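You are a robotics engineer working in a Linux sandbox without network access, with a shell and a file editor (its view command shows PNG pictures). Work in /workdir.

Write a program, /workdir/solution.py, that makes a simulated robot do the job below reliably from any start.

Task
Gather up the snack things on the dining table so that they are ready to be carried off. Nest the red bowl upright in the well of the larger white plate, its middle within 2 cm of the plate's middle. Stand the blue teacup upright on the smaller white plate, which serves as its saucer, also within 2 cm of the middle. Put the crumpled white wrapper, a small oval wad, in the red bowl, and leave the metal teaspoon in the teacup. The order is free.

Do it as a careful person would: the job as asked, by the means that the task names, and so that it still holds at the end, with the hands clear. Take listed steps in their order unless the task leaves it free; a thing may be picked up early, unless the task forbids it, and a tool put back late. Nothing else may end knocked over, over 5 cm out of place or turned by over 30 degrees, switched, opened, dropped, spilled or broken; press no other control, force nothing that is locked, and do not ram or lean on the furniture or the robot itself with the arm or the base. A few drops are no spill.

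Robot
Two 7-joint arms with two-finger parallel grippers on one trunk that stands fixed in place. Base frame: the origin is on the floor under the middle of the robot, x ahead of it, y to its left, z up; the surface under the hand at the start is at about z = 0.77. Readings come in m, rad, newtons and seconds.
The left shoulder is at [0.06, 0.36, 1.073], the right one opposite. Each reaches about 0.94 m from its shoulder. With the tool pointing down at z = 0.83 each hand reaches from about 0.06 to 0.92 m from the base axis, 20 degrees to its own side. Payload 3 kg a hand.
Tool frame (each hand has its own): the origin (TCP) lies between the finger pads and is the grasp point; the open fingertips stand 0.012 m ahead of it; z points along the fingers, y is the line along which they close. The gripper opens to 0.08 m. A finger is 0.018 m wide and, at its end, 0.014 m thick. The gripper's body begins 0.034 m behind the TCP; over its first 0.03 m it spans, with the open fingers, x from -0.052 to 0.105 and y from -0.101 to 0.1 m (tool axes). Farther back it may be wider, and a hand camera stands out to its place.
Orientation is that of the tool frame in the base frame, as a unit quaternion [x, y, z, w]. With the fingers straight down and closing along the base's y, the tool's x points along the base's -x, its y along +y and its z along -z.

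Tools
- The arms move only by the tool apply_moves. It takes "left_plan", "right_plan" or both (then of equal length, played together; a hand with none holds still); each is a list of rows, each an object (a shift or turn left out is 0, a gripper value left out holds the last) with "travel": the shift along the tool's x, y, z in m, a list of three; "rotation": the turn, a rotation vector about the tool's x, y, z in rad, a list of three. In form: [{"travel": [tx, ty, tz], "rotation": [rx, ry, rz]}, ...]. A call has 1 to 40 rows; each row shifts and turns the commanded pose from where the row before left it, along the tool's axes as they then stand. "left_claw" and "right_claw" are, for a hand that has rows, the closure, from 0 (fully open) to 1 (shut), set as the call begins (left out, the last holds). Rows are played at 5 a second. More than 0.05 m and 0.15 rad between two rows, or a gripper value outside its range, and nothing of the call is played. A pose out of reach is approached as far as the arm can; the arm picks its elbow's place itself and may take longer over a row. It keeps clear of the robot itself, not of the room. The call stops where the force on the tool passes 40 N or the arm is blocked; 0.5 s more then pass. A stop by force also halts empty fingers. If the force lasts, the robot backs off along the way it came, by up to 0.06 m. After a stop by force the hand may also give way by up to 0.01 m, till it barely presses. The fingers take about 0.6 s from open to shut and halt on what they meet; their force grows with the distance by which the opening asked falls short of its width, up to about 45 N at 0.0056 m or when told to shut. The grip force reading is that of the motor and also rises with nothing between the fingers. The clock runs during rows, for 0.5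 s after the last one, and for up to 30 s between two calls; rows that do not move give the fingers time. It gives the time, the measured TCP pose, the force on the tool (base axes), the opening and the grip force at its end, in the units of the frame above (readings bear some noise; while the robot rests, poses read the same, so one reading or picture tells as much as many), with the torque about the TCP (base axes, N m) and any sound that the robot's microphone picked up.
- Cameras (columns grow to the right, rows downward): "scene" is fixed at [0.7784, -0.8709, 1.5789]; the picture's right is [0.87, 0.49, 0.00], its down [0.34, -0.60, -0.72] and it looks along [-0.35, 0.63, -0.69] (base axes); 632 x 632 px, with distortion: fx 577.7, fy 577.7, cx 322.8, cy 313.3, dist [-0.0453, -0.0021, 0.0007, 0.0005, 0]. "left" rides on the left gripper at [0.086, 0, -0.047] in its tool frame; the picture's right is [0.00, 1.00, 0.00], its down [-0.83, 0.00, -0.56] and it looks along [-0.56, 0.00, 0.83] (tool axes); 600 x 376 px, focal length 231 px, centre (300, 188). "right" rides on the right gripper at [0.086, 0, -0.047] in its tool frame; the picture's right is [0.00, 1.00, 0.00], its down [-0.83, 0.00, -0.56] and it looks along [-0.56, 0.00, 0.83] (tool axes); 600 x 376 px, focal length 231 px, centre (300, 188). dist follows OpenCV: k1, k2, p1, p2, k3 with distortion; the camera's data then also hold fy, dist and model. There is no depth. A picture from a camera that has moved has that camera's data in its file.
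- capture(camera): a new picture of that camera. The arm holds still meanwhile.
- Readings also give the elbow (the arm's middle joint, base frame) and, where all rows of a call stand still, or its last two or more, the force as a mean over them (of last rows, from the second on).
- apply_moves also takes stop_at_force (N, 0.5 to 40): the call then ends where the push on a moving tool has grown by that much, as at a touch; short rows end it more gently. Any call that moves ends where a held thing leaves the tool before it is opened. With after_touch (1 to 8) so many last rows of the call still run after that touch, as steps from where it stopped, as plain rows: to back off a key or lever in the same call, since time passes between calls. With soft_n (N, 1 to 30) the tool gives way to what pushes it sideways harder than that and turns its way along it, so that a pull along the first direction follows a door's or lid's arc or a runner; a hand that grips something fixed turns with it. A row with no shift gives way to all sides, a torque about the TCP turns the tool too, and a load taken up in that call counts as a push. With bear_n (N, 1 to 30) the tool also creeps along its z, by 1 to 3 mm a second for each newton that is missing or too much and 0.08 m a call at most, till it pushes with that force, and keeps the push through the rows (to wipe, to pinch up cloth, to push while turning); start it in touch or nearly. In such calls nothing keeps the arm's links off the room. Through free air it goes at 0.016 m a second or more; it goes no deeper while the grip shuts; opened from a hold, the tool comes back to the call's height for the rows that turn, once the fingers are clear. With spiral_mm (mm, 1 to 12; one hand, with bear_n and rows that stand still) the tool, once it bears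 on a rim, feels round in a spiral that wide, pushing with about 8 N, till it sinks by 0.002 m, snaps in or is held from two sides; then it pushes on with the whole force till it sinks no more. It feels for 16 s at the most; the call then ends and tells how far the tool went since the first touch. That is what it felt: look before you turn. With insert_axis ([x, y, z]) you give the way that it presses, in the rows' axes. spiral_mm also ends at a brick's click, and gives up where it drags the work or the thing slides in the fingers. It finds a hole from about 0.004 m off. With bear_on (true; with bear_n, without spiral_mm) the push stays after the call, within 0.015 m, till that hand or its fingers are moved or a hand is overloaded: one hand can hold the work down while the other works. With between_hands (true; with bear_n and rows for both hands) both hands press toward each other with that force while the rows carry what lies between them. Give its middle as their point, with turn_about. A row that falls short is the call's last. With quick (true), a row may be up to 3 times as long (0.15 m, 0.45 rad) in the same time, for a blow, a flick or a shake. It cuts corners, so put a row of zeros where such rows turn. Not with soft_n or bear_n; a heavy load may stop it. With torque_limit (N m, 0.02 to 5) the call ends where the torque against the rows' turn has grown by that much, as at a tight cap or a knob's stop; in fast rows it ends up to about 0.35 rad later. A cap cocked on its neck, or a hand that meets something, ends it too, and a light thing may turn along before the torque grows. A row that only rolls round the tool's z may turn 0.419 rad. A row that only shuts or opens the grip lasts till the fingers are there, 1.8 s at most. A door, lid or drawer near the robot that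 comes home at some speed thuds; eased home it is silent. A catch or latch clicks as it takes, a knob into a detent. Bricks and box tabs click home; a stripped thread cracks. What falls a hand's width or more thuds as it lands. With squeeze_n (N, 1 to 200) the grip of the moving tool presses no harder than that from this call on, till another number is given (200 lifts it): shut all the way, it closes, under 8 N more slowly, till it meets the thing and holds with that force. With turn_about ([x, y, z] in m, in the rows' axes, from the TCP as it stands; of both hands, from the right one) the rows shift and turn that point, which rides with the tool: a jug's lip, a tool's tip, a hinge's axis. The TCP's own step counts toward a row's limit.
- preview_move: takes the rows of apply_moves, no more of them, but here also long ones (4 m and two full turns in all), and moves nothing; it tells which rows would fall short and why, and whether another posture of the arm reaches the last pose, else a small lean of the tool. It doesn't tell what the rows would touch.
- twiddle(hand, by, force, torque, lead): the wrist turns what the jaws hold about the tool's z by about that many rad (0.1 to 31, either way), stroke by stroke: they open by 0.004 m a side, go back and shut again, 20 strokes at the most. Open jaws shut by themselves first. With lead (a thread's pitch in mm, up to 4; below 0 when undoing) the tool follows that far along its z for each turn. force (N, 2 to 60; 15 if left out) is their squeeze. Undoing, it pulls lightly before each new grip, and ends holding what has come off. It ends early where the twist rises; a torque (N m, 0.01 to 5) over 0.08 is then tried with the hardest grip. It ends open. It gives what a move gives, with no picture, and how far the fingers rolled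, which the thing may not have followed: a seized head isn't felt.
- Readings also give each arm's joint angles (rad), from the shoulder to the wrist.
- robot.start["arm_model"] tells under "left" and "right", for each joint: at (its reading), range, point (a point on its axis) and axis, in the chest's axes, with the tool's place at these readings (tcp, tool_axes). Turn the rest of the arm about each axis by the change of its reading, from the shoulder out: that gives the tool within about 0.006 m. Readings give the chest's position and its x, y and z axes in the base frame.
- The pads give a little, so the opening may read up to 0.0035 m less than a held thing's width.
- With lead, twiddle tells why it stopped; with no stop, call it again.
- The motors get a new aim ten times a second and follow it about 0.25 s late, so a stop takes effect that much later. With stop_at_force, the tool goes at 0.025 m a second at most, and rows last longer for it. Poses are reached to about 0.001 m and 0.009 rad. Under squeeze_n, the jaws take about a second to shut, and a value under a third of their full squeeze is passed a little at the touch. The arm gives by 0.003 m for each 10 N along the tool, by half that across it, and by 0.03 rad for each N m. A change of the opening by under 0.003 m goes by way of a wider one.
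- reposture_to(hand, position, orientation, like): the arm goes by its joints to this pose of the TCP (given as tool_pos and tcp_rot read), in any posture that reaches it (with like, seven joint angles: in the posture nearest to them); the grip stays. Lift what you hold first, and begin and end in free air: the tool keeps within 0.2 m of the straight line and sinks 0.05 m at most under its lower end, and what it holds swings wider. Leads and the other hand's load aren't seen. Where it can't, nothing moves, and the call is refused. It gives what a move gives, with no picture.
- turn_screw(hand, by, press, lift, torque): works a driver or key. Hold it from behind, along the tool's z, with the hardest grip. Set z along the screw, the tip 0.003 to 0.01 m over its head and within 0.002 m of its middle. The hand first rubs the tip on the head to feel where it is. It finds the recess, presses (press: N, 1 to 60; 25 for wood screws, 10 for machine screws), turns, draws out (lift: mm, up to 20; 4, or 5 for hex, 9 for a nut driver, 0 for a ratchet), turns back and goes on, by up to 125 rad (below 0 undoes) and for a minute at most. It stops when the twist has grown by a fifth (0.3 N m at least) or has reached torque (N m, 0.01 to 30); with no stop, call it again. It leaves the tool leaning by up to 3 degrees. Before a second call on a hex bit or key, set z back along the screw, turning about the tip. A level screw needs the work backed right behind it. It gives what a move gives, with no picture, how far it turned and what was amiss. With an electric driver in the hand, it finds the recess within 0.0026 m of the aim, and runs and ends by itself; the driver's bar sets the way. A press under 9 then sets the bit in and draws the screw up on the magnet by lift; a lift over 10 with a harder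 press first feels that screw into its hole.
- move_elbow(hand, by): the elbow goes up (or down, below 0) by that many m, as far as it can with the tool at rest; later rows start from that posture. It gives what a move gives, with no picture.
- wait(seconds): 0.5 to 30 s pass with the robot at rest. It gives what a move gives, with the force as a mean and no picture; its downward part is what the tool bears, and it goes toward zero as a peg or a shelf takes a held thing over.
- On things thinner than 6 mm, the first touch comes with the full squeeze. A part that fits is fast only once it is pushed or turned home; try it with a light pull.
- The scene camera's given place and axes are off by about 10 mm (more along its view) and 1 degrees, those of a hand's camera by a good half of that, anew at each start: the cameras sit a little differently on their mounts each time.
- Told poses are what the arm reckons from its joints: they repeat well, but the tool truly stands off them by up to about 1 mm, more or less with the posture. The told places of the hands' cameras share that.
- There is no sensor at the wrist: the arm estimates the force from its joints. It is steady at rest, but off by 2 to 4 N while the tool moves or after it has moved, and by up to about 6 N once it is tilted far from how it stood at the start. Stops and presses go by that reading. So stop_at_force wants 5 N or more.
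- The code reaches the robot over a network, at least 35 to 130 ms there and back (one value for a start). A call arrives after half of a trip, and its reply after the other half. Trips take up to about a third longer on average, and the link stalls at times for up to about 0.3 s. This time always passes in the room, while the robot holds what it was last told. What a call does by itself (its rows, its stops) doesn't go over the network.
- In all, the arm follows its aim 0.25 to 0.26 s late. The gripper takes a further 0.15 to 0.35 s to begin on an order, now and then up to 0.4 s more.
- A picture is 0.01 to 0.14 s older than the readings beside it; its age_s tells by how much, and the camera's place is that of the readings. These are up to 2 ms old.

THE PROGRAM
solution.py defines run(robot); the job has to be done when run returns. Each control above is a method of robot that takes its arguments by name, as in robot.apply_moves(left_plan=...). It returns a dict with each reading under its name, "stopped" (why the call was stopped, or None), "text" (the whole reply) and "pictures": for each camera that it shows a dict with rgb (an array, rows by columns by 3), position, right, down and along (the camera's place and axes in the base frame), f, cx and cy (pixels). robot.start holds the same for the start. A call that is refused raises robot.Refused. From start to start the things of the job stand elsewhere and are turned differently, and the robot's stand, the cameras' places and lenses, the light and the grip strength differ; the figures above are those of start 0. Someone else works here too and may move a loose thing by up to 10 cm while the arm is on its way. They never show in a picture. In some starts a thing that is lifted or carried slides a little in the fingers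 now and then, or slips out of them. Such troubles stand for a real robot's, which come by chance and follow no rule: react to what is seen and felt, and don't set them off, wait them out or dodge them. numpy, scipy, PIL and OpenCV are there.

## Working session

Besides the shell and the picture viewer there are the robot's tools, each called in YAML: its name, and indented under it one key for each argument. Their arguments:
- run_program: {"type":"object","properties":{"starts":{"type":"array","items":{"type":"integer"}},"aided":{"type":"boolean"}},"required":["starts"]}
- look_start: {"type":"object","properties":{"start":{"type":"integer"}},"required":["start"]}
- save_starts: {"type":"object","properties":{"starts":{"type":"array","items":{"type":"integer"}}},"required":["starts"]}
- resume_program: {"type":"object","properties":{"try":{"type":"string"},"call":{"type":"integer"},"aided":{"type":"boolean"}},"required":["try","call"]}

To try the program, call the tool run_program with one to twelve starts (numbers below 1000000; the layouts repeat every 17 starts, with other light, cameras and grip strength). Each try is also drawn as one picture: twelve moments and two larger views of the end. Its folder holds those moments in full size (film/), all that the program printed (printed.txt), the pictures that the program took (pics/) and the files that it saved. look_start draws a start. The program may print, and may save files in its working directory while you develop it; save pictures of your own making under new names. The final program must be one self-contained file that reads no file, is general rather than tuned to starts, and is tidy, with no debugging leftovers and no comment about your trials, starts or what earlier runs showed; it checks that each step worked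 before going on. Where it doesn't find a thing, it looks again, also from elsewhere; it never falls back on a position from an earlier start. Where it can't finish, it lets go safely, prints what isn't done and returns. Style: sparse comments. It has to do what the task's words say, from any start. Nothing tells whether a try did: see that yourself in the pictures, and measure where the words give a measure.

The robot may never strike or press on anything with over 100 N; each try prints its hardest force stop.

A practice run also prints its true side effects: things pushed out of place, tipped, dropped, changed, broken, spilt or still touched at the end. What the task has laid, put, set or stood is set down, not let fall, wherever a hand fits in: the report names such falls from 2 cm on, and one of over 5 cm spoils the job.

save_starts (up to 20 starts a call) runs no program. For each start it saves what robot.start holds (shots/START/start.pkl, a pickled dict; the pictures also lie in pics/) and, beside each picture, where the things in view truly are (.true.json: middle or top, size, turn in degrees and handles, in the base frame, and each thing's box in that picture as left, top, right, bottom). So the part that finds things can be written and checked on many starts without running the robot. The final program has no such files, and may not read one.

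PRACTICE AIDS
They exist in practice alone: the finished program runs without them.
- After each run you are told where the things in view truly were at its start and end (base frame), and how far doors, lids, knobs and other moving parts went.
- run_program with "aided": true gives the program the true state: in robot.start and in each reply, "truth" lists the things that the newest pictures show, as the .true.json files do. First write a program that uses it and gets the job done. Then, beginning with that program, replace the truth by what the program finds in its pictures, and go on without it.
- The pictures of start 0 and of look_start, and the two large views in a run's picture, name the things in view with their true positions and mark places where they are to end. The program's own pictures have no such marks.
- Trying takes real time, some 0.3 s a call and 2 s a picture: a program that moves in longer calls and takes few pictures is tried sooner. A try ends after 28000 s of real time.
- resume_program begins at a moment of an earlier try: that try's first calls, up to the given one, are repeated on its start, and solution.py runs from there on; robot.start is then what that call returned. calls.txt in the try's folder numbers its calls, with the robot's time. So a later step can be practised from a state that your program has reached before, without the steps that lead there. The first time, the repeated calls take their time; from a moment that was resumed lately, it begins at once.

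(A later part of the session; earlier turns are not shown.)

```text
105 141.6 spoon 6  [0.4672, -0.3575, 0.8116] w 0.0065 38.5 F [-0.4, 0.2, 0.5] [0.454, -0.333, 0.804] 118.0 2 rel[22, 0, 18]  
   grasp [-2.8e-02  0.0e+00  1.5e-02  1.8e+02  2.5e+01  0.0e+00] [ 4.6700e-01 -3.5800e-01  8.1200e-01 -6.2205e+01  2.4546e+01  2.0000e-02]
108 145.2 spoon 14  [0.5875, -0.5833, 0.9365] w 0.0065 37.7 F [-0.4, 1.2, 0.5] [0.579, -0.569, 0.912] 120.0 40 rel[22, 0, 19]  
110 149.9 spoon 20 force=6.00 [0.5879, -0.583, 0.8594] w 0.0065 38.2 F [-0.3, 0.2, 0.3] [0.579, -0.569, 0.835] 120.0 40 rel[22, -1, 19]  
111 151.6 spoon 3 eze_n=200.00 _claw=0.67 [0.5878, -0.583, 0.8591] w 0.0266 0.0 F [0.7, 0.2, 1.0] [0.578, -0.567, 0.83] 120.0 45 rel[26, -1, 23]  
112 153.2 spoon 5  [0.5796, -0.5703, 0.9173] w 0.0266 0.1 F [-0.7, 1.3, 0.5] [0.578, -0.567, 0.83] 120.0 45   
114 155.3 spoon 7 _claw=0.00 [0.6007, -0.6036, 1.0342] w 0.0802 0.0 F [-0.8, 0.5, 0.4] [0.578, -0.567, 0.83] 120.0 45   
   MOVED spoon [ 0.582 -0.572  0.83 ] [ 0.578 -0.567  0.775] 120.0 45
RESULT spoon {'name': 'teaspoon', 'centre': [0.578, -0.567, 0.83], 'size': [0.14, 0.029, 0.014], 'yaw': 120.0, 'tilt': 45, 'foot_top_z': [0.775, 0.886], 'handles': [[0.585, -0.579, 0.844]]} 0.033
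116 157.9 end 10  [0.4729, -0.3004, 1.1068] w 0.0802 0.1 F [0.0, 1.6, 0.1] None None None

start 6: the program crashed; ended at 3 s after 1 calls; force stops 0; side effects: none; picture: runs/009_start6/film.png
truly, at the start (base frame, m): stoneware bowl middle [0.66, -0.05, 0.801], turned 0.0 degrees; dinner plate middle [0.362, -0.074, 0.782], turned -179.0 degrees; teacup middle [0.34, -0.488, 0.801], turned 90.0 degrees; dessert plate middle [0.51, -0.59, 0.78], turned 0.0 degrees; crumpled wrapper middle [0.568, -0.206, 0.785], turned -64.0 degrees; teaspoon middle [0.529, -0.311, 0.777], turned -166.0 degrees; holiday card box middle [0.764, -0.252, 0.814], turned 12.0 degrees
truly, at the end (base frame, m): stoneware bowl middle [0.66, -0.05, 0.801], turned 0.0 degrees; dinner plate middle [0.362, -0.074, 0.782], turned -179.0 degrees; teacup middle [0.34, -0.488, 0.801], turned 90.0 degrees; dessert plate middle [0.51, -0.59, 0.78], turned 0.0 degrees; crumpled wrapper middle [0.568, -0.206, 0.785], turned -64.0 degrees; teaspoon middle [0.529, -0.311, 0.777], turned -166.0 degrees
1 2.9  0  [0.3479, -0.4211, 1.1155] w 0.08 0.1 F [1.8, 0.3, -0.3] None None None  stopped in row 12 (left hand): the arm was blocked; the commanded pose is now the mea 
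Traceback (most recent call last):
  File "solution.py", line 554, in run
    left.move(raised(left.pose, 1.15 - left.pose[2, 3]), tool((0.34, 0.38, 1.15)))
    ~~~~~~~~~^^^^^^^^^^^^^^^^^^^^^^^^^^^^^^^^^^^^^^^^^^^^^^^^^^^^^^^^^^^^^^^^^^^^^
  File "solution.py", line 239, in move
    raise Setback(f"the move was stopped: {stopped}")
<run_path>.Setback: the move was stopped: stopped in row 12 (left hand): the arm was blocked; the commanded pose is now the measured one

start 7: the program ran to its end; ended at 158 s after 120 calls; force stops 0; side effects: none; picture: runs/009_start7/film.png
truly, at the start (base frame, m): stoneware bowl middle [0.71, -0.05, 0.801], turned 0.0 degrees; dinner plate middle [0.465, -0.091, 0.782], turned -78.0 degrees; teacup middle [0.39, -0.488, 0.801], turned 90.0 degrees; dessert plate middle [0.56, -0.59, 0.78], turned 0.0 degrees; crumpled wrapper middle [0.6, -0.299, 0.785], turned -16.0 degrees; teaspoon middle [0.398, -0.298, 0.777], turned -167.0 degrees; holiday card box middle [0.814, -0.252, 0.814], turned 12.0 degrees
truly, at the end (base frame, m): stoneware bowl middle [0.466, -0.091, 0.806], turned -1.0 degrees; dinner plate middle [0.465, -0.091, 0.782], turned -78.0 degrees; teacup middle [0.562, -0.579, 0.806], turned 91.0 degrees; dessert plate middle [0.56, -0.59, 0.78], turned 0.0 degrees; crumpled wrapper middle [0.465, -0.093, 0.81], turned -8.0 degrees; teaspoon middle [0.597, -0.583, 0.831], turned -164.0 degrees; padded mailer middle [0.813, -0.359, 0.871], turned 25.0 degrees; card file box middle [0.759, -0.469, 0.812], turned 12.0 degrees
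he tool; the commanded pose is now the measured one
95 126.1 spoon 3 eze_n=200.00 _claw=0.75 [0.4297, -0.2914, 0.8126] w 0.02 0.0 F [-0.1, 1.0, 0.2] [0.404, -0.298, 0.777] -167.0 5 rel[16, -1, 41]  
96 127.8 spoon 5  [0.4421, -0.2885, 0.9414] w 0.02 0.1 F [0.5, 0.2, 0.1] [0.404, -0.298, 0.777] -167.0 5   
   MOVED spoon [ 0.398 -0.298  0.77 ] [ 0.404 -0.298  0.769] -167.0 5
99 129.7 spoon 5 _claw=0.00 [0.4415, -0.2973, 0.9732] w 0.0798 0.1 F [0.0, -0.1, -0.3] [0.404, -0.298, 0.777] -167.0 5   
102 131.8 spoon 5 _claw=0.62 [0.4518, -0.2866, 0.8649] w 0.0306 0.2 F [-0.9, 0.1, 0.8] [0.404, -0.298, 0.777] -167.0 5   
104 132.9 spoon 2  [0.4411, -0.2895, 0.8214] w 0.0306 0.1 F [0.1, -0.7, 1.6] [0.404, -0.298, 0.777] -167.0 5 rel[25, 0, 53]  
105 136.1 spoon 13 force=6.00 [0.4307, -0.2915, 0.784] w 0.0306 0.2 F [-0.6, -0.1, 1.3] [0.404, -0.298, 0.777] -167.0 5 rel[25, 0, 14] stopped in row 13 (right hand): the force on the tool changed by as much as was asked 
106 137.1 spoon 2  [0.4306, -0.2914, 0.7851] w 0.0306 0.2 F [-0.1, -0.1, 0.9] [0.404, -0.298, 0.777] -167.0 5 rel[24, -1, 15]  
107 138.7 spoon 3 eze_n=200.00 _claw=1.00 [0.4306, -0.2915, 0.7851] w 0.0067 27.9 F [-0.1, -0.2, 0.9] [0.404, -0.298, 0.777] -167.0 4 rel[24, 0, 15]  
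108 140.5 spoon 6  [0.4361, -0.2904, 0.8126] w 0.0067 27.8 F [0.5, -0.4, 0.1] [0.409, -0.297, 0.805] -167.0 4 rel[25, 0, 15]  
   grasp [-2.7e-02  0.0e+00  1.4e-02  1.8e+02  1.5e+01  0.0e+00] [ 0.436 -0.29   0.813 12.869 15.029  0.076]
111 144.7 spoon 17  [0.6121, -0.5778, 0.9373] w 0.0067 28.4 F [0.4, 0.3, -0.6] [0.599, -0.582, 0.913] -165.0 43 rel[23, -1, 16]  
113 149.7 spoon 21 force=6.00 [0.6124, -0.578, 0.8582] w 0.0067 28.1 F [0.5, 1.2, 0.3] [0.599, -0.583, 0.834] -164.0 43 rel[23, -1, 16]  
114 151.3 spoon 3 eze_n=200.00 _claw=0.67 [0.6125, -0.578, 0.8582] w 0.0267 0.1 F [0.2, 1.0, 0.2] [0.597, -0.583, 0.831] -164.0 46 rel[26, -1, 18]  
115 153.1 spoon 6  [0.587, -0.5844, 0.9119] w 0.0267 0.0 F [0.5, -0.2, 1.2] [0.597, -0.583, 0.831] -164.0 46   
117 155.8 spoon 10 _claw=0.00 [0.6333, -0.5627, 1.0351] w 0.0796 0.0 F [-0.1, 0.3, 1.2] [0.597, -0.583, 0.831] -164.0 46   
   MOVED spoon [ 0.601 -0.581  0.83 ] [ 0.597 -0.583  0.776] -164.0 46
RESULT spoon {'name': 'teaspoon', 'centre': [0.597, -0.583, 0.831], 'size': [0.14, 0.029, 0.014], 'yaw': -164.0, 'tilt': 46, 'foot_top_z': [0.776, 0.887], 'handles': [[0.61, -0.579, 0.845]]} 0.0358
119 158.3 end 9  [0.4737, -0.3004, 1.1049] w 0.0796 0.1 F [-0.8, -0.8, 0.4] None None None

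start 8: the program ran to its end; ended at 139 s after 98 calls; force stops 1, the hardest at 40 N; side effects: none; picture: runs/009_start8/film.png
truly, at the start (base frame, m): stoneware bowl middle [0.66, 0.0, 0.801], turned 0.0 degrees; dinner plate middle [0.451, -0.02, 0.782], turned 3.0 degrees; teacup middle [0.34, -0.438, 0.801], turned 90.0 degrees; dessert plate middle [0.51, -0.54, 0.78], turned 0.0 degrees; crumpled wrapper middle [0.551, -0.279, 0.785], turned 168.0 degrees; teaspoon middle [0.316, -0.241, 0.777], turned 52.0 degrees; holiday card box middle [0.764, -0.202, 0.814], turned 12.0 degrees; glasses case middle [0.3, -0.812, 0.839], turned 19.0 degrees; padded mailer middle [0.763, -0.309, 0.871], turned 25.0 degrees; file folder middle [0.279, -0.853, 0.812], turned 12.0 degrees; card file box middle [0.709, -0.419, 0.812], turned 12.0 degrees; file folder middle [0.29, -0.883, 0.801], turned 4.0 degrees
truly, at the end (base frame, m): stoneware bowl middle [0.445, -0.026, 0.806], turned -9.0 degrees; dinner plate middle [0.451, -0.02, 0.782], turned 3.0 degrees; teacup middle [0.512, -0.53, 0.806], turned 90.0 degrees; dessert plate middle [0.51, -0.54, 0.78], turned 0.0 degrees; crumpled wrapper middle [0.446, -0.022, 0.811], turned 165.0 degrees; teaspoon middle [0.511, -0.575, 0.83], turned 89.0 degrees; padded mailer middle [0.763, -0.309, 0.871], turned 25.0 degrees; card file box middle [0.709, -0.419, 0.812], turned 12.0 degrees; holiday card box middle [0.764, -0.202, 0.814], turned 12.0 degrees
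1, 0.8806] w 0.0675 0.0 F [1.8, -0.6, 0.2] [0.446, -0.022, 0.811] 165.0 4 rel[-8, 3, 72]  
74 107.4 wrapper 8 _claw=0.00 [0.4788, -0.0436, 1.0135] w 0.0801 0.0 F [-0.3, -1.6, -1.5] [0.446, -0.022, 0.811] 165.0 4   
RESULT wrapper {'name': 'crumpled wrapper', 'centre': [0.446, -0.022, 0.811], 'size': [0.105, 0.062, 0.031], 'yaw': 165.0, 'tilt': 4, 'foot_top_z': [0.791, 0.83]} 0.0041
77 109.6 spoon 7 _claw=0.00 [0.3478, -0.2601, 0.9742] w 0.0801 0.0 F [0.6, 1.0, -1.4] [0.316, -0.241, 0.777] 52.0 0   
80 113.1 spoon 13 _claw=0.62 [0.3139, -0.2435, 0.8648] w 0.0297 0.0 F [-0.5, -1.4, -0.6] [0.316, -0.241, 0.777] 52.0 0   
82 114.4 spoon 3  [0.3048, -0.256, 0.8213] w 0.0297 0.2 F [-0.4, 0.0, -0.7] [0.316, -0.241, 0.777] 52.0 0 rel[-33, 0, 35]  
83 117.4 spoon 13 force=6.00 [0.2958, -0.2667, 0.7847] w 0.0297 0.1 F [0.7, -0.3, -0.1] [0.316, -0.241, 0.777] 52.0 0 rel[-33, 0, -4] stopped in row 13 (right hand): the force on the tool passed its limit at 40 N (the r 
84 118.4 spoon 2  [0.2954, -0.2669, 0.7858] w 0.0297 0.1 F [1.1, -0.8, 0.2] [0.316, -0.241, 0.777] 52.0 0 rel[-34, 0, -3]  
85 120.0 spoon 3 eze_n=200.00 _claw=1.00 [0.2954, -0.2669, 0.7858] w 0.0066 40.9 F [0.7, -1.1, 0.0] [0.316, -0.241, 0.777] 51.0 1 rel[-34, 0, -3]  
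86 121.7 spoon 6  [0.2994, -0.2611, 0.8126] w 0.0066 40.8 F [-0.5, -1.0, -2.6] [0.32, -0.235, 0.804] 51.0 1 rel[-34, 0, -3]  
   grasp [-3.2e-02  0.0e+00  1.4e-02  0.0e+00  2.0e+01  0.0e+00] [ 0.299 -0.261  0.813 52.002 20.085 -0.2  ]
89 126.3 spoon 19  [0.5131, -0.598, 0.9403] w 0.0066 41.0 F [-1.3, -1.4, -2.8] [0.514, -0.578, 0.912] 89.0 40 rel[-35, -1, -3]  
91 131.0 spoon 20 force=6.00 [0.5112, -0.5971, 0.8606] w 0.0066 41.3 F [-0.6, -0.6, -1.8] [0.511, -0.577, 0.833] 89.0 40 rel[-34, 0, -4]  
92 132.6 spoon 3 eze_n=200.00 _claw=0.67 [0.5112, -0.5971, 0.8606] w 0.0266 0.0 F [-1.1, -1.3, -2.1] [0.511, -0.575, 0.83] 89.0 44 rel[-38, 0, -4]  
93 134.1 spoon 5  [0.5111, -0.5455, 0.8911] w 0.0266 0.1 F [-0.1, -1.6, -2.6] [0.511, -0.575, 0.83] 89.0 44 rel[-38, 0, 56]  
95 135.8 spoon 5 _claw=0.00 [0.5107, -0.5443, 1.0328] w 0.0794 0.0 F [-0.9, 0.1, -2.7] [0.511, -0.575, 0.83] 89.0 44   
   MOVED spoon [ 0.511 -0.581  0.829] [ 0.511 -0.575  0.776] 89.0 44
RESULT spoon {'name': 'teaspoon', 'centre': [0.511, -0.575, 0.83], 'size': [0.14, 0.029, 0.014], 'yaw': 89.0, 'tilt': 44, 'foot_top_z': [0.776, 0.884], 'handles': [[0.511, -0.589, 0.843]]} 0.0325
97 139.2 end 13  [0.4745, -0.2997, 1.104] w 0.0794 0.1 F [-0.6, -0.5, -2.1] None None None

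start 9: the program ran to its end; ended at 134 s after 98 calls; force stops 1, the hardest at 40 N; side effects: none; picture: runs/009_start9/film.png
truly, at the start (base frame, m): stoneware bowl middle [0.71, 0.0, 0.801], turned 0.0 degrees; dinner plate middle [0.455, -0.046, 0.782], turned 84.0 degrees; teacup middle [0.373, -0.406, 0.801], turned 90.0 degrees; dessert plate middle [0.56, -0.54, 0.78], turned 0.0 degrees; crumpled wrapper middle [0.518, -0.341, 0.785], turned 0.0 degrees; teaspoon middle [0.461, -0.252, 0.777], turned -17.0 degrees; glasses case middle [0.35, -0.812, 0.839], turned 19.0 degrees; file folder middle [0.329, -0.853, 0.812], turned 12.0 degrees; file folder middle [0.34, -0.883, 0.801], turned 4.0 degrees
truly, at the end (base frame, m): stoneware bowl middle [0.45, -0.04, 0.806], turned 11.0 degrees; dinner plate middle [0.455, -0.046, 0.782], turned 84.0 degrees; teacup middle [0.562, -0.526, 0.806], turned 90.0 degrees; dessert plate middle [0.56, -0.54, 0.78], turned 0.0 degrees; crumpled wrapper middle [0.449, -0.042, 0.811], turned 6.0 degrees; teaspoon middle [0.53, -0.529, 0.83], turned -15.0 degrees; padded mailer middle [0.813, -0.309, 0.871], turned 25.0 degrees; card file box middle [0.759, -0.419, 0.812], turned 12.0 degrees
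  [0.4492, -0.0405, 0.8807] w 0.0665 0.1 F [-2.0, -0.2, -1.1] [0.449, -0.042, 0.811] 6.0 8 rel[0, -1, 70]  
74 104.1 wrapper 6 _claw=0.00 [0.4871, -0.0396, 1.0136] w 0.0794 0.0 F [-1.3, 0.0, -1.6] [0.449, -0.042, 0.811] 6.0 8   
RESULT wrapper {'name': 'crumpled wrapper', 'centre': [0.449, -0.042, 0.811], 'size': [0.105, 0.062, 0.031], 'yaw': 6.0, 'tilt': 8, 'foot_top_z': [0.789, 0.832]} 0.0022
77 106.2 spoon 6 _claw=0.00 [0.4979, -0.2514, 0.9733] w 0.0794 0.0 F [-0.3, 0.6, -1.0] [0.461, -0.252, 0.777] -17.0 0   
80 108.8 spoon 8 _claw=0.62 [0.4207, -0.2402, 0.8668] w 0.0301 0.0 F [0.0, -0.2, 1.3] [0.461, -0.252, 0.777] -17.0 0   
82 110.8 spoon 2  [0.4277, -0.2415, 0.8229] w 0.0301 0.1 F [0.1, -0.8, 0.8] [0.461, -0.252, 0.777] -17.0 0 rel[-26, 0, 51]  
83 113.8 spoon 13 force=6.00 [0.4337, -0.244, 0.7842] w 0.0301 0.0 F [0.3, -0.5, 0.7] [0.461, -0.252, 0.777] -17.0 0 rel[-27, 0, 12] stopped in row 13 (right hand): the force on the tool changed by as much as was asked 
84 114.8 spoon 2  [0.4339, -0.244, 0.7851] w 0.0301 0.1 F [-0.7, -0.1, 0.1] [0.461, -0.252, 0.777] -17.0 0 rel[-26, 0, 13]  
85 116.4 spoon 3 eze_n=200.00 _claw=1.00 [0.4339, -0.244, 0.7851] w 0.0066 34.7 F [-0.3, -0.7, -0.5] [0.461, -0.252, 0.777] -17.0 1 rel[-26, 0, 13]  
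86 118.1 spoon 6  [0.4309, -0.2429, 0.8122] w 0.0066 34.4 F [-0.2, -1.2, 0.5] [0.458, -0.251, 0.804] -17.0 1 rel[-26, 0, 13]  
   grasp [ -0.028   0.      0.013   0.    -10.      0.   ] [  0.431  -0.243   0.812 -17.099  -9.964   0.106]
89 122.0 spoon 15  [0.5119, -0.5246, 0.9383] w 0.0066 35.1 F [-0.1, 0.7, -2.0] [0.529, -0.529, 0.913] -15.0 40 rel[-28, 0, 13]  
91 126.8 spoon 21 force=6.00 [0.512, -0.5241, 0.8586] w 0.0066 35.0 F [-1.4, -0.6, -1.2] [0.529, -0.528, 0.833] -15.0 40 rel[-28, 1, 13]  
92 128.4 spoon 3 eze_n=200.00 _claw=0.67 [0.512, -0.5241, 0.8587] w 0.0266 0.1 F [-1.1, -0.3, -1.0] [0.53, -0.529, 0.83] -15.0 45 rel[-31, 0, 15]  
93 130.0 spoon 5  [0.5411, -0.5314, 0.9107] w 0.0266 0.0 F [-0.2, 0.1, -2.5] [0.53, -0.529, 0.83] -15.0 45   
95 131.4 spoon 4 _claw=0.00 [0.5569, -0.5473, 1.035] w 0.0798 0.0 F [-0.4, -0.8, -1.7] [0.53, -0.529, 0.83] -15.0 45   
   MOVED spoon [ 0.524 -0.527  0.83 ] [ 0.53  -0.529  0.774] -15.0 45
RESULT spoon {'name': 'teaspoon', 'centre': [0.53, -0.529, 0.83], 'size': [0.14, 0.029, 0.014], 'yaw': -15.0, 'tilt': 45, 'foot_top_z': [0.774, 0.886], 'handles': [[0.516, -0.525, 0.843]]} 0.0334
97 133.7 end 8  [0.4722, -0.2992, 1.1042] w 0.0798 0.0 F [-0.5, 0.6, -1.2] None None None

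start 10: the program ran to its end; ended at 138 s after 98 calls; force stops 0; side effects: none; picture: runs/009_start10/film.png
truly, at the start (base frame, m): stoneware bowl middle [0.71, 0.0, 0.801], turned 0.0 degrees; dinner plate middle [0.443, -0.059, 0.782], turned 180.0 degrees; teacup middle [0.354, -0.371, 0.801], turned 90.0 degrees; dessert plate middle [0.56, -0.54, 0.78], turned 0.0 degrees; crumpled wrapper middle [0.511, -0.29, 0.785], turned 93.0 degrees; teaspoon middle [0.431, -0.29, 0.777], turned 91.0 degrees; holiday card box middle [0.814, -0.202, 0.814], turned 12.0 degrees; padded mailer middle [0.813, -0.309, 0.871], turned 25.0 degrees
truly, at the end (base frame, m): stoneware bowl middle [0.443, -0.059, 0.806], turned 0.0 degrees; dinner plate middle [0.443, -0.059, 0.782], turned 180.0 degrees; teacup middle [0.564, -0.528, 0.806], turned 89.0 degrees; dessert plate middle [0.56, -0.54, 0.78], turned 0.0 degrees; crumpled wrapper middle [0.444, -0.059, 0.813], turned 90.0 degrees; teaspoon middle [0.565, -0.574, 0.83], turned 89.0 degrees; padded mailer middle [0.813, -0.309, 0.871], turned 25.0 degrees; card file box middle [0.759, -0.419, 0.812], turned 12.0 degrees
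 90.0 4 rel[0, 0, 8]  
72 104.3 wrapper 6  [0.4432, -0.0593, 0.8802] w 0.0667 0.0 F [-0.4, 0.1, 2.4] [0.444, -0.059, 0.813] 90.0 4 rel[0, -1, 67]  
74 106.3 wrapper 6 _claw=0.00 [0.4447, -0.0214, 1.0135] w 0.0797 0.1 F [-0.4, -0.1, 1.5] [0.444, -0.059, 0.813] 90.0 4   
RESULT wrapper {'name': 'crumpled wrapper', 'centre': [0.444, -0.059, 0.813], 'size': [0.105, 0.062, 0.031], 'yaw': 90.0, 'tilt': 4, 'foot_top_z': [0.794, 0.832]} 0.001
77 108.7 spoon 7 _claw=0.00 [0.4316, -0.253, 0.975] w 0.0797 0.0 F [-0.4, 0.8, 2.2] [0.431, -0.29, 0.777] 91.0 0   
80 111.2 spoon 7 _claw=0.62 [0.431, -0.3329, 0.8667] w 0.0298 0.1 F [-0.3, 0.2, 2.1] [0.431, -0.29, 0.777] 91.0 0   
82 112.5 spoon 2  [0.4317, -0.3244, 0.823] w 0.0298 0.1 F [0.0, 0.4, 1.6] [0.431, -0.29, 0.777] 91.0 0 rel[-26, 0, 51]  
83 115.7 spoon 13 force=6.00 [0.4318, -0.3174, 0.7838] w 0.0298 0.0 F [1.3, 0.3, 2.0] [0.431, -0.29, 0.777] 91.0 0 rel[-26, 0, 11] stopped in row 13 (right hand): the force on the tool changed by as much as was asked 
84 116.7 spoon 2  [0.4316, -0.3174, 0.7847] w 0.0298 0.2 F [1.1, 0.1, 1.1] [0.431, -0.29, 0.777] 91.0 0 rel[-26, 0, 12]  
85 118.3 spoon 3 eze_n=200.00 _claw=1.00 [0.4316, -0.3174, 0.7846] w 0.0068 24.7 F [1.0, 0.1, 1.1] [0.431, -0.29, 0.777] 91.0 0 rel[-26, 0, 12]  
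86 120.2 spoon 6  [0.4318, -0.3215, 0.8116] w 0.0068 24.8 F [0.8, 0.8, 0.8] [0.431, -0.294, 0.804] 91.0 0 rel[-26, 0, 12]  
   grasp [ -0.028   0.      0.013   0.    -10.      0.   ] [  0.432  -0.322   0.812  91.201 -10.061   0.22 ]
89 124.1 spoon 15  [0.5621, -0.5921, 0.9377] w 0.0068 24.8 F [0.0, 1.2, 1.5] [0.562, -0.576, 0.914] 89.0 40 rel[-26, 0, 12]  
91 129.0 spoon 21 force=6.00 [0.564, -0.5926, 0.8589] w 0.0068 25.4 F [-1.1, 1.7, 0.7] [0.564, -0.577, 0.835] 89.0 40 rel[-25, 0, 13]  
92 130.6 spoon 3 eze_n=200.00 _claw=0.67 [0.5645, -0.5922, 0.859] w 0.0267 0.0 F [-1.0, 2.0, 1.6] [0.565, -0.574, 0.83] 89.0 45 rel[-30, 0, 16]  
93 132.2 spoon 5  [0.5645, -0.5613, 0.9106] w 0.0267 0.1 F [1.3, 0.4, 0.5] [0.565, -0.574, 0.83] 89.0 45   
95 134.3 spoon 4 _claw=0.00 [0.5645, -0.5432, 1.035] w 0.08 0.0 F [0.4, 0.0, -0.3] [0.565, -0.574, 0.83] 89.0 45   
   MOVED spoon [ 0.564 -0.58   0.831] [ 0.565 -0.574  0.776] 89.0 45
RESULT spoon {'name': 'teaspoon', 'centre': [0.565, -0.574, 0.83], 'size': [0.14, 0.029, 0.014], 'yaw': 89.0, 'tilt': 45, 'foot_top_z': [0.776, 0.885], 'handles': [[0.565, -0.588, 0.844]]} 0.0335
97 137.7 end 13  [0.4738, -0.2995, 1.1041] w 0.08 0.0 F [-0.1, 0.1, 0.0] None None None

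start 11: the program ran to its end; ended at 159 s after 117 calls; force stops 0; side effects: none; picture: runs/009_start11/film.png
truly, at the start (base frame, m): stoneware bowl middle [0.71, 0.0, 0.801], turned 0.0 degrees; dinner plate middle [0.444, -0.026, 0.782], turned 24.0 degrees; teacup middle [0.39, -0.438, 0.801], turned 90.0 degrees; dessert plate middle [0.56, -0.54, 0.78], turned 0.0 degrees; crumpled wrapper middle [0.496, -0.304, 0.785], turned 43.0 degrees; teaspoon middle [0.38, -0.29, 0.777], turned 90.0 degrees; glasses case middle [0.35, -0.812, 0.839], turned 19.0 degrees
truly, at the end (base frame, m): stoneware bowl middle [0.441, -0.023, 0.806], turned 5.0 degrees; dinner plate middle [0.444, -0.026, 0.782], turned 24.0 degrees; teacup middle [0.56, -0.526, 0.806], turned 92.0 degrees; dessert plate middle [0.56, -0.54, 0.78], turned 0.0 degrees; crumpled wrapper middle [0.442, -0.025, 0.81], turned 30.0 degrees; teaspoon middle [0.561, -0.57, 0.829], turned 87.0 degrees; padded mailer middle [0.813, -0.309, 0.871], turned 25.0 degrees; card file box middle [0.759, -0.419, 0.812], turned 12.0 degrees
row 10 (right hand): the held thing left the tool; the commanded pose is now the measured one
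92 127.2 spoon 3 eze_n=200.00 _claw=0.75 [0.4891, -0.4846, 0.8877] w 0.0201 0.0 F [0.1, 0.3, -2.2] [0.417, -0.369, 0.777] 92.0 13   
93 128.8 spoon 5  [0.489, -0.4727, 1.0163] w 0.0201 0.1 F [-1.1, 0.1, -3.0] [0.417, -0.369, 0.777] 92.0 13   
   MOVED spoon [ 0.38 -0.29  0.77] [ 0.417 -0.369  0.767] 92.0 13
96 130.7 spoon 5 _claw=0.00 [0.4171, -0.3322, 0.9714] w 0.08 0.1 F [-1.0, 0.6, -2.2] [0.417, -0.369, 0.777] 92.0 13   
99 133.3 spoon 7 _claw=0.62 [0.4188, -0.4105, 0.8641] w 0.0301 0.0 F [-0.9, 0.0, -0.4] [0.417, -0.369, 0.777] 92.0 13   
101 134.6 spoon 2  [0.4181, -0.404, 0.8195] w 0.0301 0.0 F [-0.1, -0.9, 1.0] [0.417, -0.369, 0.777] 92.0 13 rel[-27, 0, 48]  
102 137.5 spoon 13 force=6.00 [0.4178, -0.3963, 0.7838] w 0.0301 0.1 F [-1.2, -1.1, 0.1] [0.417, -0.369, 0.777] 92.0 13 rel[-26, 0, 11] stopped in row 11 (right hand): the force on the tool changed by as much as was asked 
103 138.5 spoon 2  [0.4178, -0.3963, 0.7847] w 0.0301 0.0 F [-0.5, 0.5, -0.1] [0.417, -0.369, 0.777] 92.0 13 rel[-26, 0, 12]  
104 140.2 spoon 3 eze_n=200.00 _claw=1.00 [0.4178, -0.3963, 0.7847] w 0.0062 44.1 F [-0.5, 0.1, -0.2] [0.417, -0.369, 0.777] 90.0 11 rel[-26, 0, 12]  
105 142.0 spoon 6  [0.418, -0.3998, 0.8116] w 0.0059 44.3 F [0.2, 0.1, -0.7] [0.417, -0.373, 0.804] 90.0 11 rel[-25, 0, 12]  
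   grasp [ -0.028   0.      0.013   0.    -10.      0.   ] [ 0.418 -0.4    0.812 91.849 -9.982  0.245]
108 145.5 spoon 13  [0.5603, -0.5908, 0.9375] w 0.0059 44.2 F [-0.2, -0.3, -2.5] [0.561, -0.575, 0.915] 87.0 42 rel[-25, -1, 12]  
110 150.4 spoon 21 force=6.00 [0.5606, -0.591, 0.8582] w 0.0059 44.0 F [0.2, 0.9, -0.9] [0.561, -0.575, 0.835] 87.0 42 rel[-25, 0, 12]  
111 152.1 spoon 3 eze_n=200.00 _claw=0.68 [0.5606, -0.591, 0.8583] w 0.026 0.1 F [-0.1, 1.0, -1.3] [0.561, -0.57, 0.829] 87.0 43 rel[-33, 0, 15]  
112 153.9 spoon 6  [0.5597, -0.5608, 0.9097] w 0.026 0.0 F [0.2, 1.4, -2.5] [0.561, -0.57, 0.829] 87.0 43   
114 155.4 spoon 4 _claw=0.00 [0.5611, -0.5409, 1.0346] w 0.08 0.0 F [-1.6, 0.2, -1.0] [0.561, -0.57, 0.829] 87.0 43   
   MOVED spoon [ 0.561 -0.578  0.83 ] [ 0.561 -0.57   0.776] 87.0 43
RESULT spoon {'name': 'teaspoon', 'centre': [0.561, -0.57, 0.829], 'size': [0.14, 0.029, 0.014], 'yaw': 87.0, 'tilt': 43, 'foot_top_z': [0.776, 0.883], 'handles': [[0.561, -0.584, 0.842]]} 0.0315
116 158.8 end 13  [0.4736, -0.299, 1.1037] w 0.08 0.0 F [-0.9, -0.9, -0.8] None None None

start 14: the program ran to its end; ended at 130 s after 98 calls; force stops 1, the hardest at 40 N; side effects: none; picture: runs/009_start14/film.png
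truly, at the start (base frame, m): stoneware bowl middle [0.66, 0.0, 0.801], turned 0.0 degrees; dinner plate middle [0.43, -0.07, 0.782], turned 0.0 degrees; teacup middle [0.34, -0.438, 0.801], turned 90.0 degrees; dessert plate middle [0.51, -0.54, 0.78], turned 0.0 degrees; crumpled wrapper middle [0.403, -0.315, 0.785], turned -153.0 degrees; teaspoon middle [0.334, -0.23, 0.777], turned 1.0 degrees; glasses case middle [0.3, -0.812, 0.839], turned 19.0 degrees; card file box middle [0.709, -0.419, 0.812], turned 12.0 degrees; padded mailer middle [0.763, -0.309, 0.871], turned 25.0 degrees
truly, at the end (base frame, m): stoneware bowl middle [0.592, 0.025, 0.801], turned 1.0 degrees; dinner plate middle [0.43, -0.07, 0.782], turned 0.0 degrees; teacup middle [0.513, -0.529, 0.806], turned 90.0 degrees; dessert plate middle [0.51, -0.54, 0.78], turned 0.0 degrees; crumpled wrapper middle [0.591, 0.027, 0.806], turned -149.0 degrees; teaspoon middle [0.48, -0.541, 0.83], turned 0.0 degrees; padded mailer middle [0.763, -0.309, 0.871], turned 25.0 degrees; card file box middle [0.709, -0.419, 0.812], turned 12.0 degrees; holiday card box middle [0.764, -0.202, 0.814], turned 12.0 degrees
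1, 0.027, 0.806] -149.0 7 rel[1, 3, 10]  
72 99.7 wrapper 6  [0.5925, 0.0247, 0.8758] w 0.067 0.1 F [-0.2, 1.1, -1.1] [0.591, 0.027, 0.806] -149.0 7 rel[0, 3, 70]  
74 101.3 wrapper 5 _claw=0.00 [0.5627, 0.0075, 1.0086] w 0.08 0.0 F [-0.4, 0.4, 0.0] [0.591, 0.027, 0.806] -149.0 7   
RESULT wrapper {'name': 'crumpled wrapper', 'centre': [0.591, 0.027, 0.806], 'size': [0.105, 0.062, 0.031], 'yaw': -149.0, 'tilt': 7, 'foot_top_z': [0.783, 0.829]} 0.0022
77 103.6 spoon 8 _claw=0.00 [0.366, -0.2116, 0.9757] w 0.08 0.1 F [2.4, -0.3, -1.1] [0.334, -0.23, 0.777] 1.0 0   
80 106.0 spoon 7 _claw=0.62 [0.3168, -0.2304, 0.867] w 0.0296 0.1 F [2.2, -0.8, -0.4] [0.334, -0.23, 0.777] 1.0 0   
82 107.0 spoon 2  [0.309, -0.2305, 0.8232] w 0.0296 0.0 F [0.7, -0.8, 0.8] [0.334, -0.23, 0.777] 1.0 0 rel[-33, 0, 41]  
83 110.1 spoon 13 force=6.00 [0.3022, -0.2302, 0.7836] w 0.0296 0.2 F [-0.4, -1.5, 1.4] [0.334, -0.23, 0.777] 1.0 0 rel[-32, 0, 1] stopped in row 13 (right hand): the force on the tool changed by as much as was asked 
84 111.0 spoon 2  [0.3022, -0.2302, 0.7847] w 0.0296 0.0 F [-0.1, -1.4, 0.4] [0.334, -0.23, 0.777] 1.0 0 rel[-33, 0, 2]  
85 112.6 spoon 3 eze_n=200.00 _claw=1.00 [0.3022, -0.2302, 0.7847] w 0.007 29.3 F [-0.3, -1.1, 0.5] [0.334, -0.23, 0.777] 0.0 3 rel[-33, 0, 2]  
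86 114.3 spoon 6  [0.3059, -0.2309, 0.8127] w 0.007 29.6 F [-0.1, -1.4, -0.4] [0.338, -0.23, 0.805] 0.0 3 rel[-33, 1, 2]  
   grasp [-0.032  0.     0.013  0.    10.     0.   ] [ 0.306 -0.231  0.813  0.696 10.098  0.061]
89 118.5 spoon 17  [0.4566, -0.5407, 0.9387] w 0.007 28.9 F [2.5, 0.8, -0.7] [0.476, -0.541, 0.913] 0.0 40 rel[-32, 0, 2]  
91 123.1 spoon 20 force=6.00 [0.4582, -0.5407, 0.8599] w 0.007 29.5 F [2.5, -0.3, -2.5] [0.478, -0.541, 0.834] 0.0 40 rel[-33, 0, 2]  
92 124.6 spoon 3 eze_n=200.00 _claw=0.66 [0.4583, -0.5408, 0.86] w 0.027 0.0 F [2.1, -0.8, -2.4] [0.48, -0.541, 0.83] 0.0 44 rel[-37, 0, 3]  
93 126.4 spoon 6  [0.5043, -0.5415, 0.8991] w 0.027 0.1 F [1.4, -1.3, 0.1] [0.48, -0.541, 0.83] 0.0 44 rel[-37, 0, 63]  
95 127.8 spoon 4 _claw=0.00 [0.5118, -0.5397, 1.0334] w 0.08 0.0 F [2.0, 0.3, 0.0] [0.48, -0.541, 0.83] 0.0 44   
   MOVED spoon [ 0.474 -0.541  0.829] [ 0.48  -0.541  0.776] 0.0 44
RESULT spoon {'name': 'teaspoon', 'centre': [0.48, -0.541, 0.83], 'size': [0.14, 0.029, 0.014], 'yaw': 0.0, 'tilt': 44, 'foot_top_z': [0.776, 0.884], 'handles': [[0.466, -0.541, 0.844]]} 0.033
97 129.8 end 7  [0.4731, -0.2998, 1.1044] w 0.08 0.2 F [1.5, 0.0, -1.3] None None None

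start 15: the program ran to its end; ended at 139 s after 101 calls; force stops 0; side effects: none; picture: runs/009_start15/film.png
truly, at the start (base frame, m): stoneware bowl middle [0.71, 0.0, 0.801], turned 0.0 degrees; dinner plate middle [0.478, -0.03, 0.782], turned -179.0 degrees; teacup middle [0.398, -0.353, 0.801], turned 90.0 degrees; dessert plate middle [0.56, -0.54, 0.78], turned 0.0 degrees; crumpled wrapper middle [0.529, -0.379, 0.785], turned -158.0 degrees; teaspoon middle [0.527, -0.252, 0.777], turned -166.0 degrees; card file box middle [0.759, -0.419, 0.812], turned 12.0 degrees
truly, at the end (base frame, m): stoneware bowl middle [0.478, -0.032, 0.806], turned -4.0 degrees; dinner plate middle [0.478, -0.03, 0.782], turned -179.0 degrees; teacup middle [0.56, -0.526, 0.806], turned 91.0 degrees; dessert plate middle [0.56, -0.54, 0.78], turned 0.0 degrees; crumpled wrapper middle [0.477, -0.027, 0.811], turned -158.0 degrees; teaspoon middle [0.589, -0.556, 0.83], turned 149.0 degrees; padded mailer middle [0.813, -0.309, 0.871], turned 25.0 degrees; card file box middle [0.759, -0.419, 0.812], turned 12.0 degrees
 [0.5, 1.9, 2.1] [0.477, -0.027, 0.811] -158.0 25 rel[6, 5, 72]  
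77 102.5 wrapper 5 _claw=0.00 [0.51, -0.013, 1.0129] w 0.0797 0.1 F [2.2, -0.1, 2.1] [0.477, -0.027, 0.811] -158.0 25   
RESULT wrapper {'name': 'crumpled wrapper', 'centre': [0.477, -0.027, 0.811], 'size': [0.105, 0.062, 0.031], 'yaw': -158.0, 'tilt': 25, 'foot_top_z': [0.782, 0.839]} 0.0051
80 104.7 spoon 7 _claw=0.00 [0.5588, -0.2332, 0.974] w 0.0797 0.1 F [0.8, 0.8, 1.9] [0.527, -0.252, 0.777] -166.0 0   
83 110.5 spoon 24 _claw=0.62 [0.5567, -0.2449, 0.867] w 0.0302 0.0 F [-0.9, 0.3, -0.7] [0.527, -0.252, 0.777] -166.0 0   
85 111.7 spoon 3  [0.556, -0.2448, 0.8225] w 0.0302 0.1 F [0.4, 0.5, 1.0] [0.527, -0.252, 0.777] -166.0 0 rel[-30, 0, 46]  
86 114.9 spoon 13 force=6.00 [0.5562, -0.2439, 0.7824] w 0.0302 0.1 F [-0.1, -0.3, 1.0] [0.527, -0.252, 0.777] -166.0 0 rel[-30, 1, 5] stopped in row 13 (right hand): the force on the tool changed by as much as was asked 
87 115.8 spoon 2  [0.5563, -0.2442, 0.7834] w 0.0302 0.2 F [0.1, 0.1, 0.5] [0.527, -0.252, 0.777] -166.0 0 rel[-30, 1, 6]  
88 117.4 spoon 3 eze_n=200.00 _claw=1.00 [0.5563, -0.2442, 0.7834] w 0.0067 42.0 F [-0.1, -0.5, 0.6] [0.527, -0.252, 0.777] -166.0 0 rel[-30, 0, 6]  
89 119.1 spoon 6  [0.5557, -0.245, 0.8109] w 0.0067 41.8 F [-0.4, 1.0, 1.1] [0.527, -0.252, 0.804] -166.0 0 rel[-30, 0, 7]  
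   grasp [-0.03   0.     0.012  0.     0.     0.   ] [ 5.56000e-01 -2.45000e-01  8.11000e-01  1.94364e+02  4.30000e-02
 -3.41000e-01]
92 124.5 spoon 23  [0.6063, -0.5657, 0.9378] w 0.0067 42.2 F [-1.1, -1.5, -1.3] [0.59, -0.556, 0.913] 149.0 40 rel[-30, 0, 7]  
94 129.3 spoon 21 force=6.00 [0.607, -0.5655, 0.8579] w 0.0067 42.2 F [-0.4, -1.1, -0.3] [0.591, -0.556, 0.834] 150.0 40 rel[-30, 0, 6]  
95 130.8 spoon 3 eze_n=200.00 _claw=0.67 [0.6071, -0.5656, 0.8579] w 0.0269 0.0 F [-0.3, -1.6, -0.1] [0.589, -0.556, 0.83] 149.0 44 rel[-34, 1, 8]  
96 132.4 spoon 5  [0.5734, -0.5464, 0.9042] w 0.0269 0.0 F [-0.4, -0.6, -0.8] [0.589, -0.556, 0.83] 149.0 44 rel[-34, 0, 69]  
98 134.4 spoon 4 _claw=0.00 [0.5611, -0.5399, 1.0336] w 0.0794 0.1 F [-0.3, -0.8, 0.4] [0.589, -0.556, 0.83] 149.0 44   
   MOVED spoon [ 0.594 -0.558  0.829] [ 0.589 -0.556  0.776] 149.0 44
RESULT spoon {'name': 'teaspoon', 'centre': [0.589, -0.556, 0.83], 'size': [0.14, 0.029, 0.014], 'yaw': 149.0, 'tilt': 44, 'foot_top_z': [0.776, 0.885], 'handles': [[0.601, -0.563, 0.844]]} 0.0337
100 139.2 end 21  [0.4729, -0.3, 1.1048] w 0.0794 0.0 F [1.7, 0.0, 1.3] None None None
```

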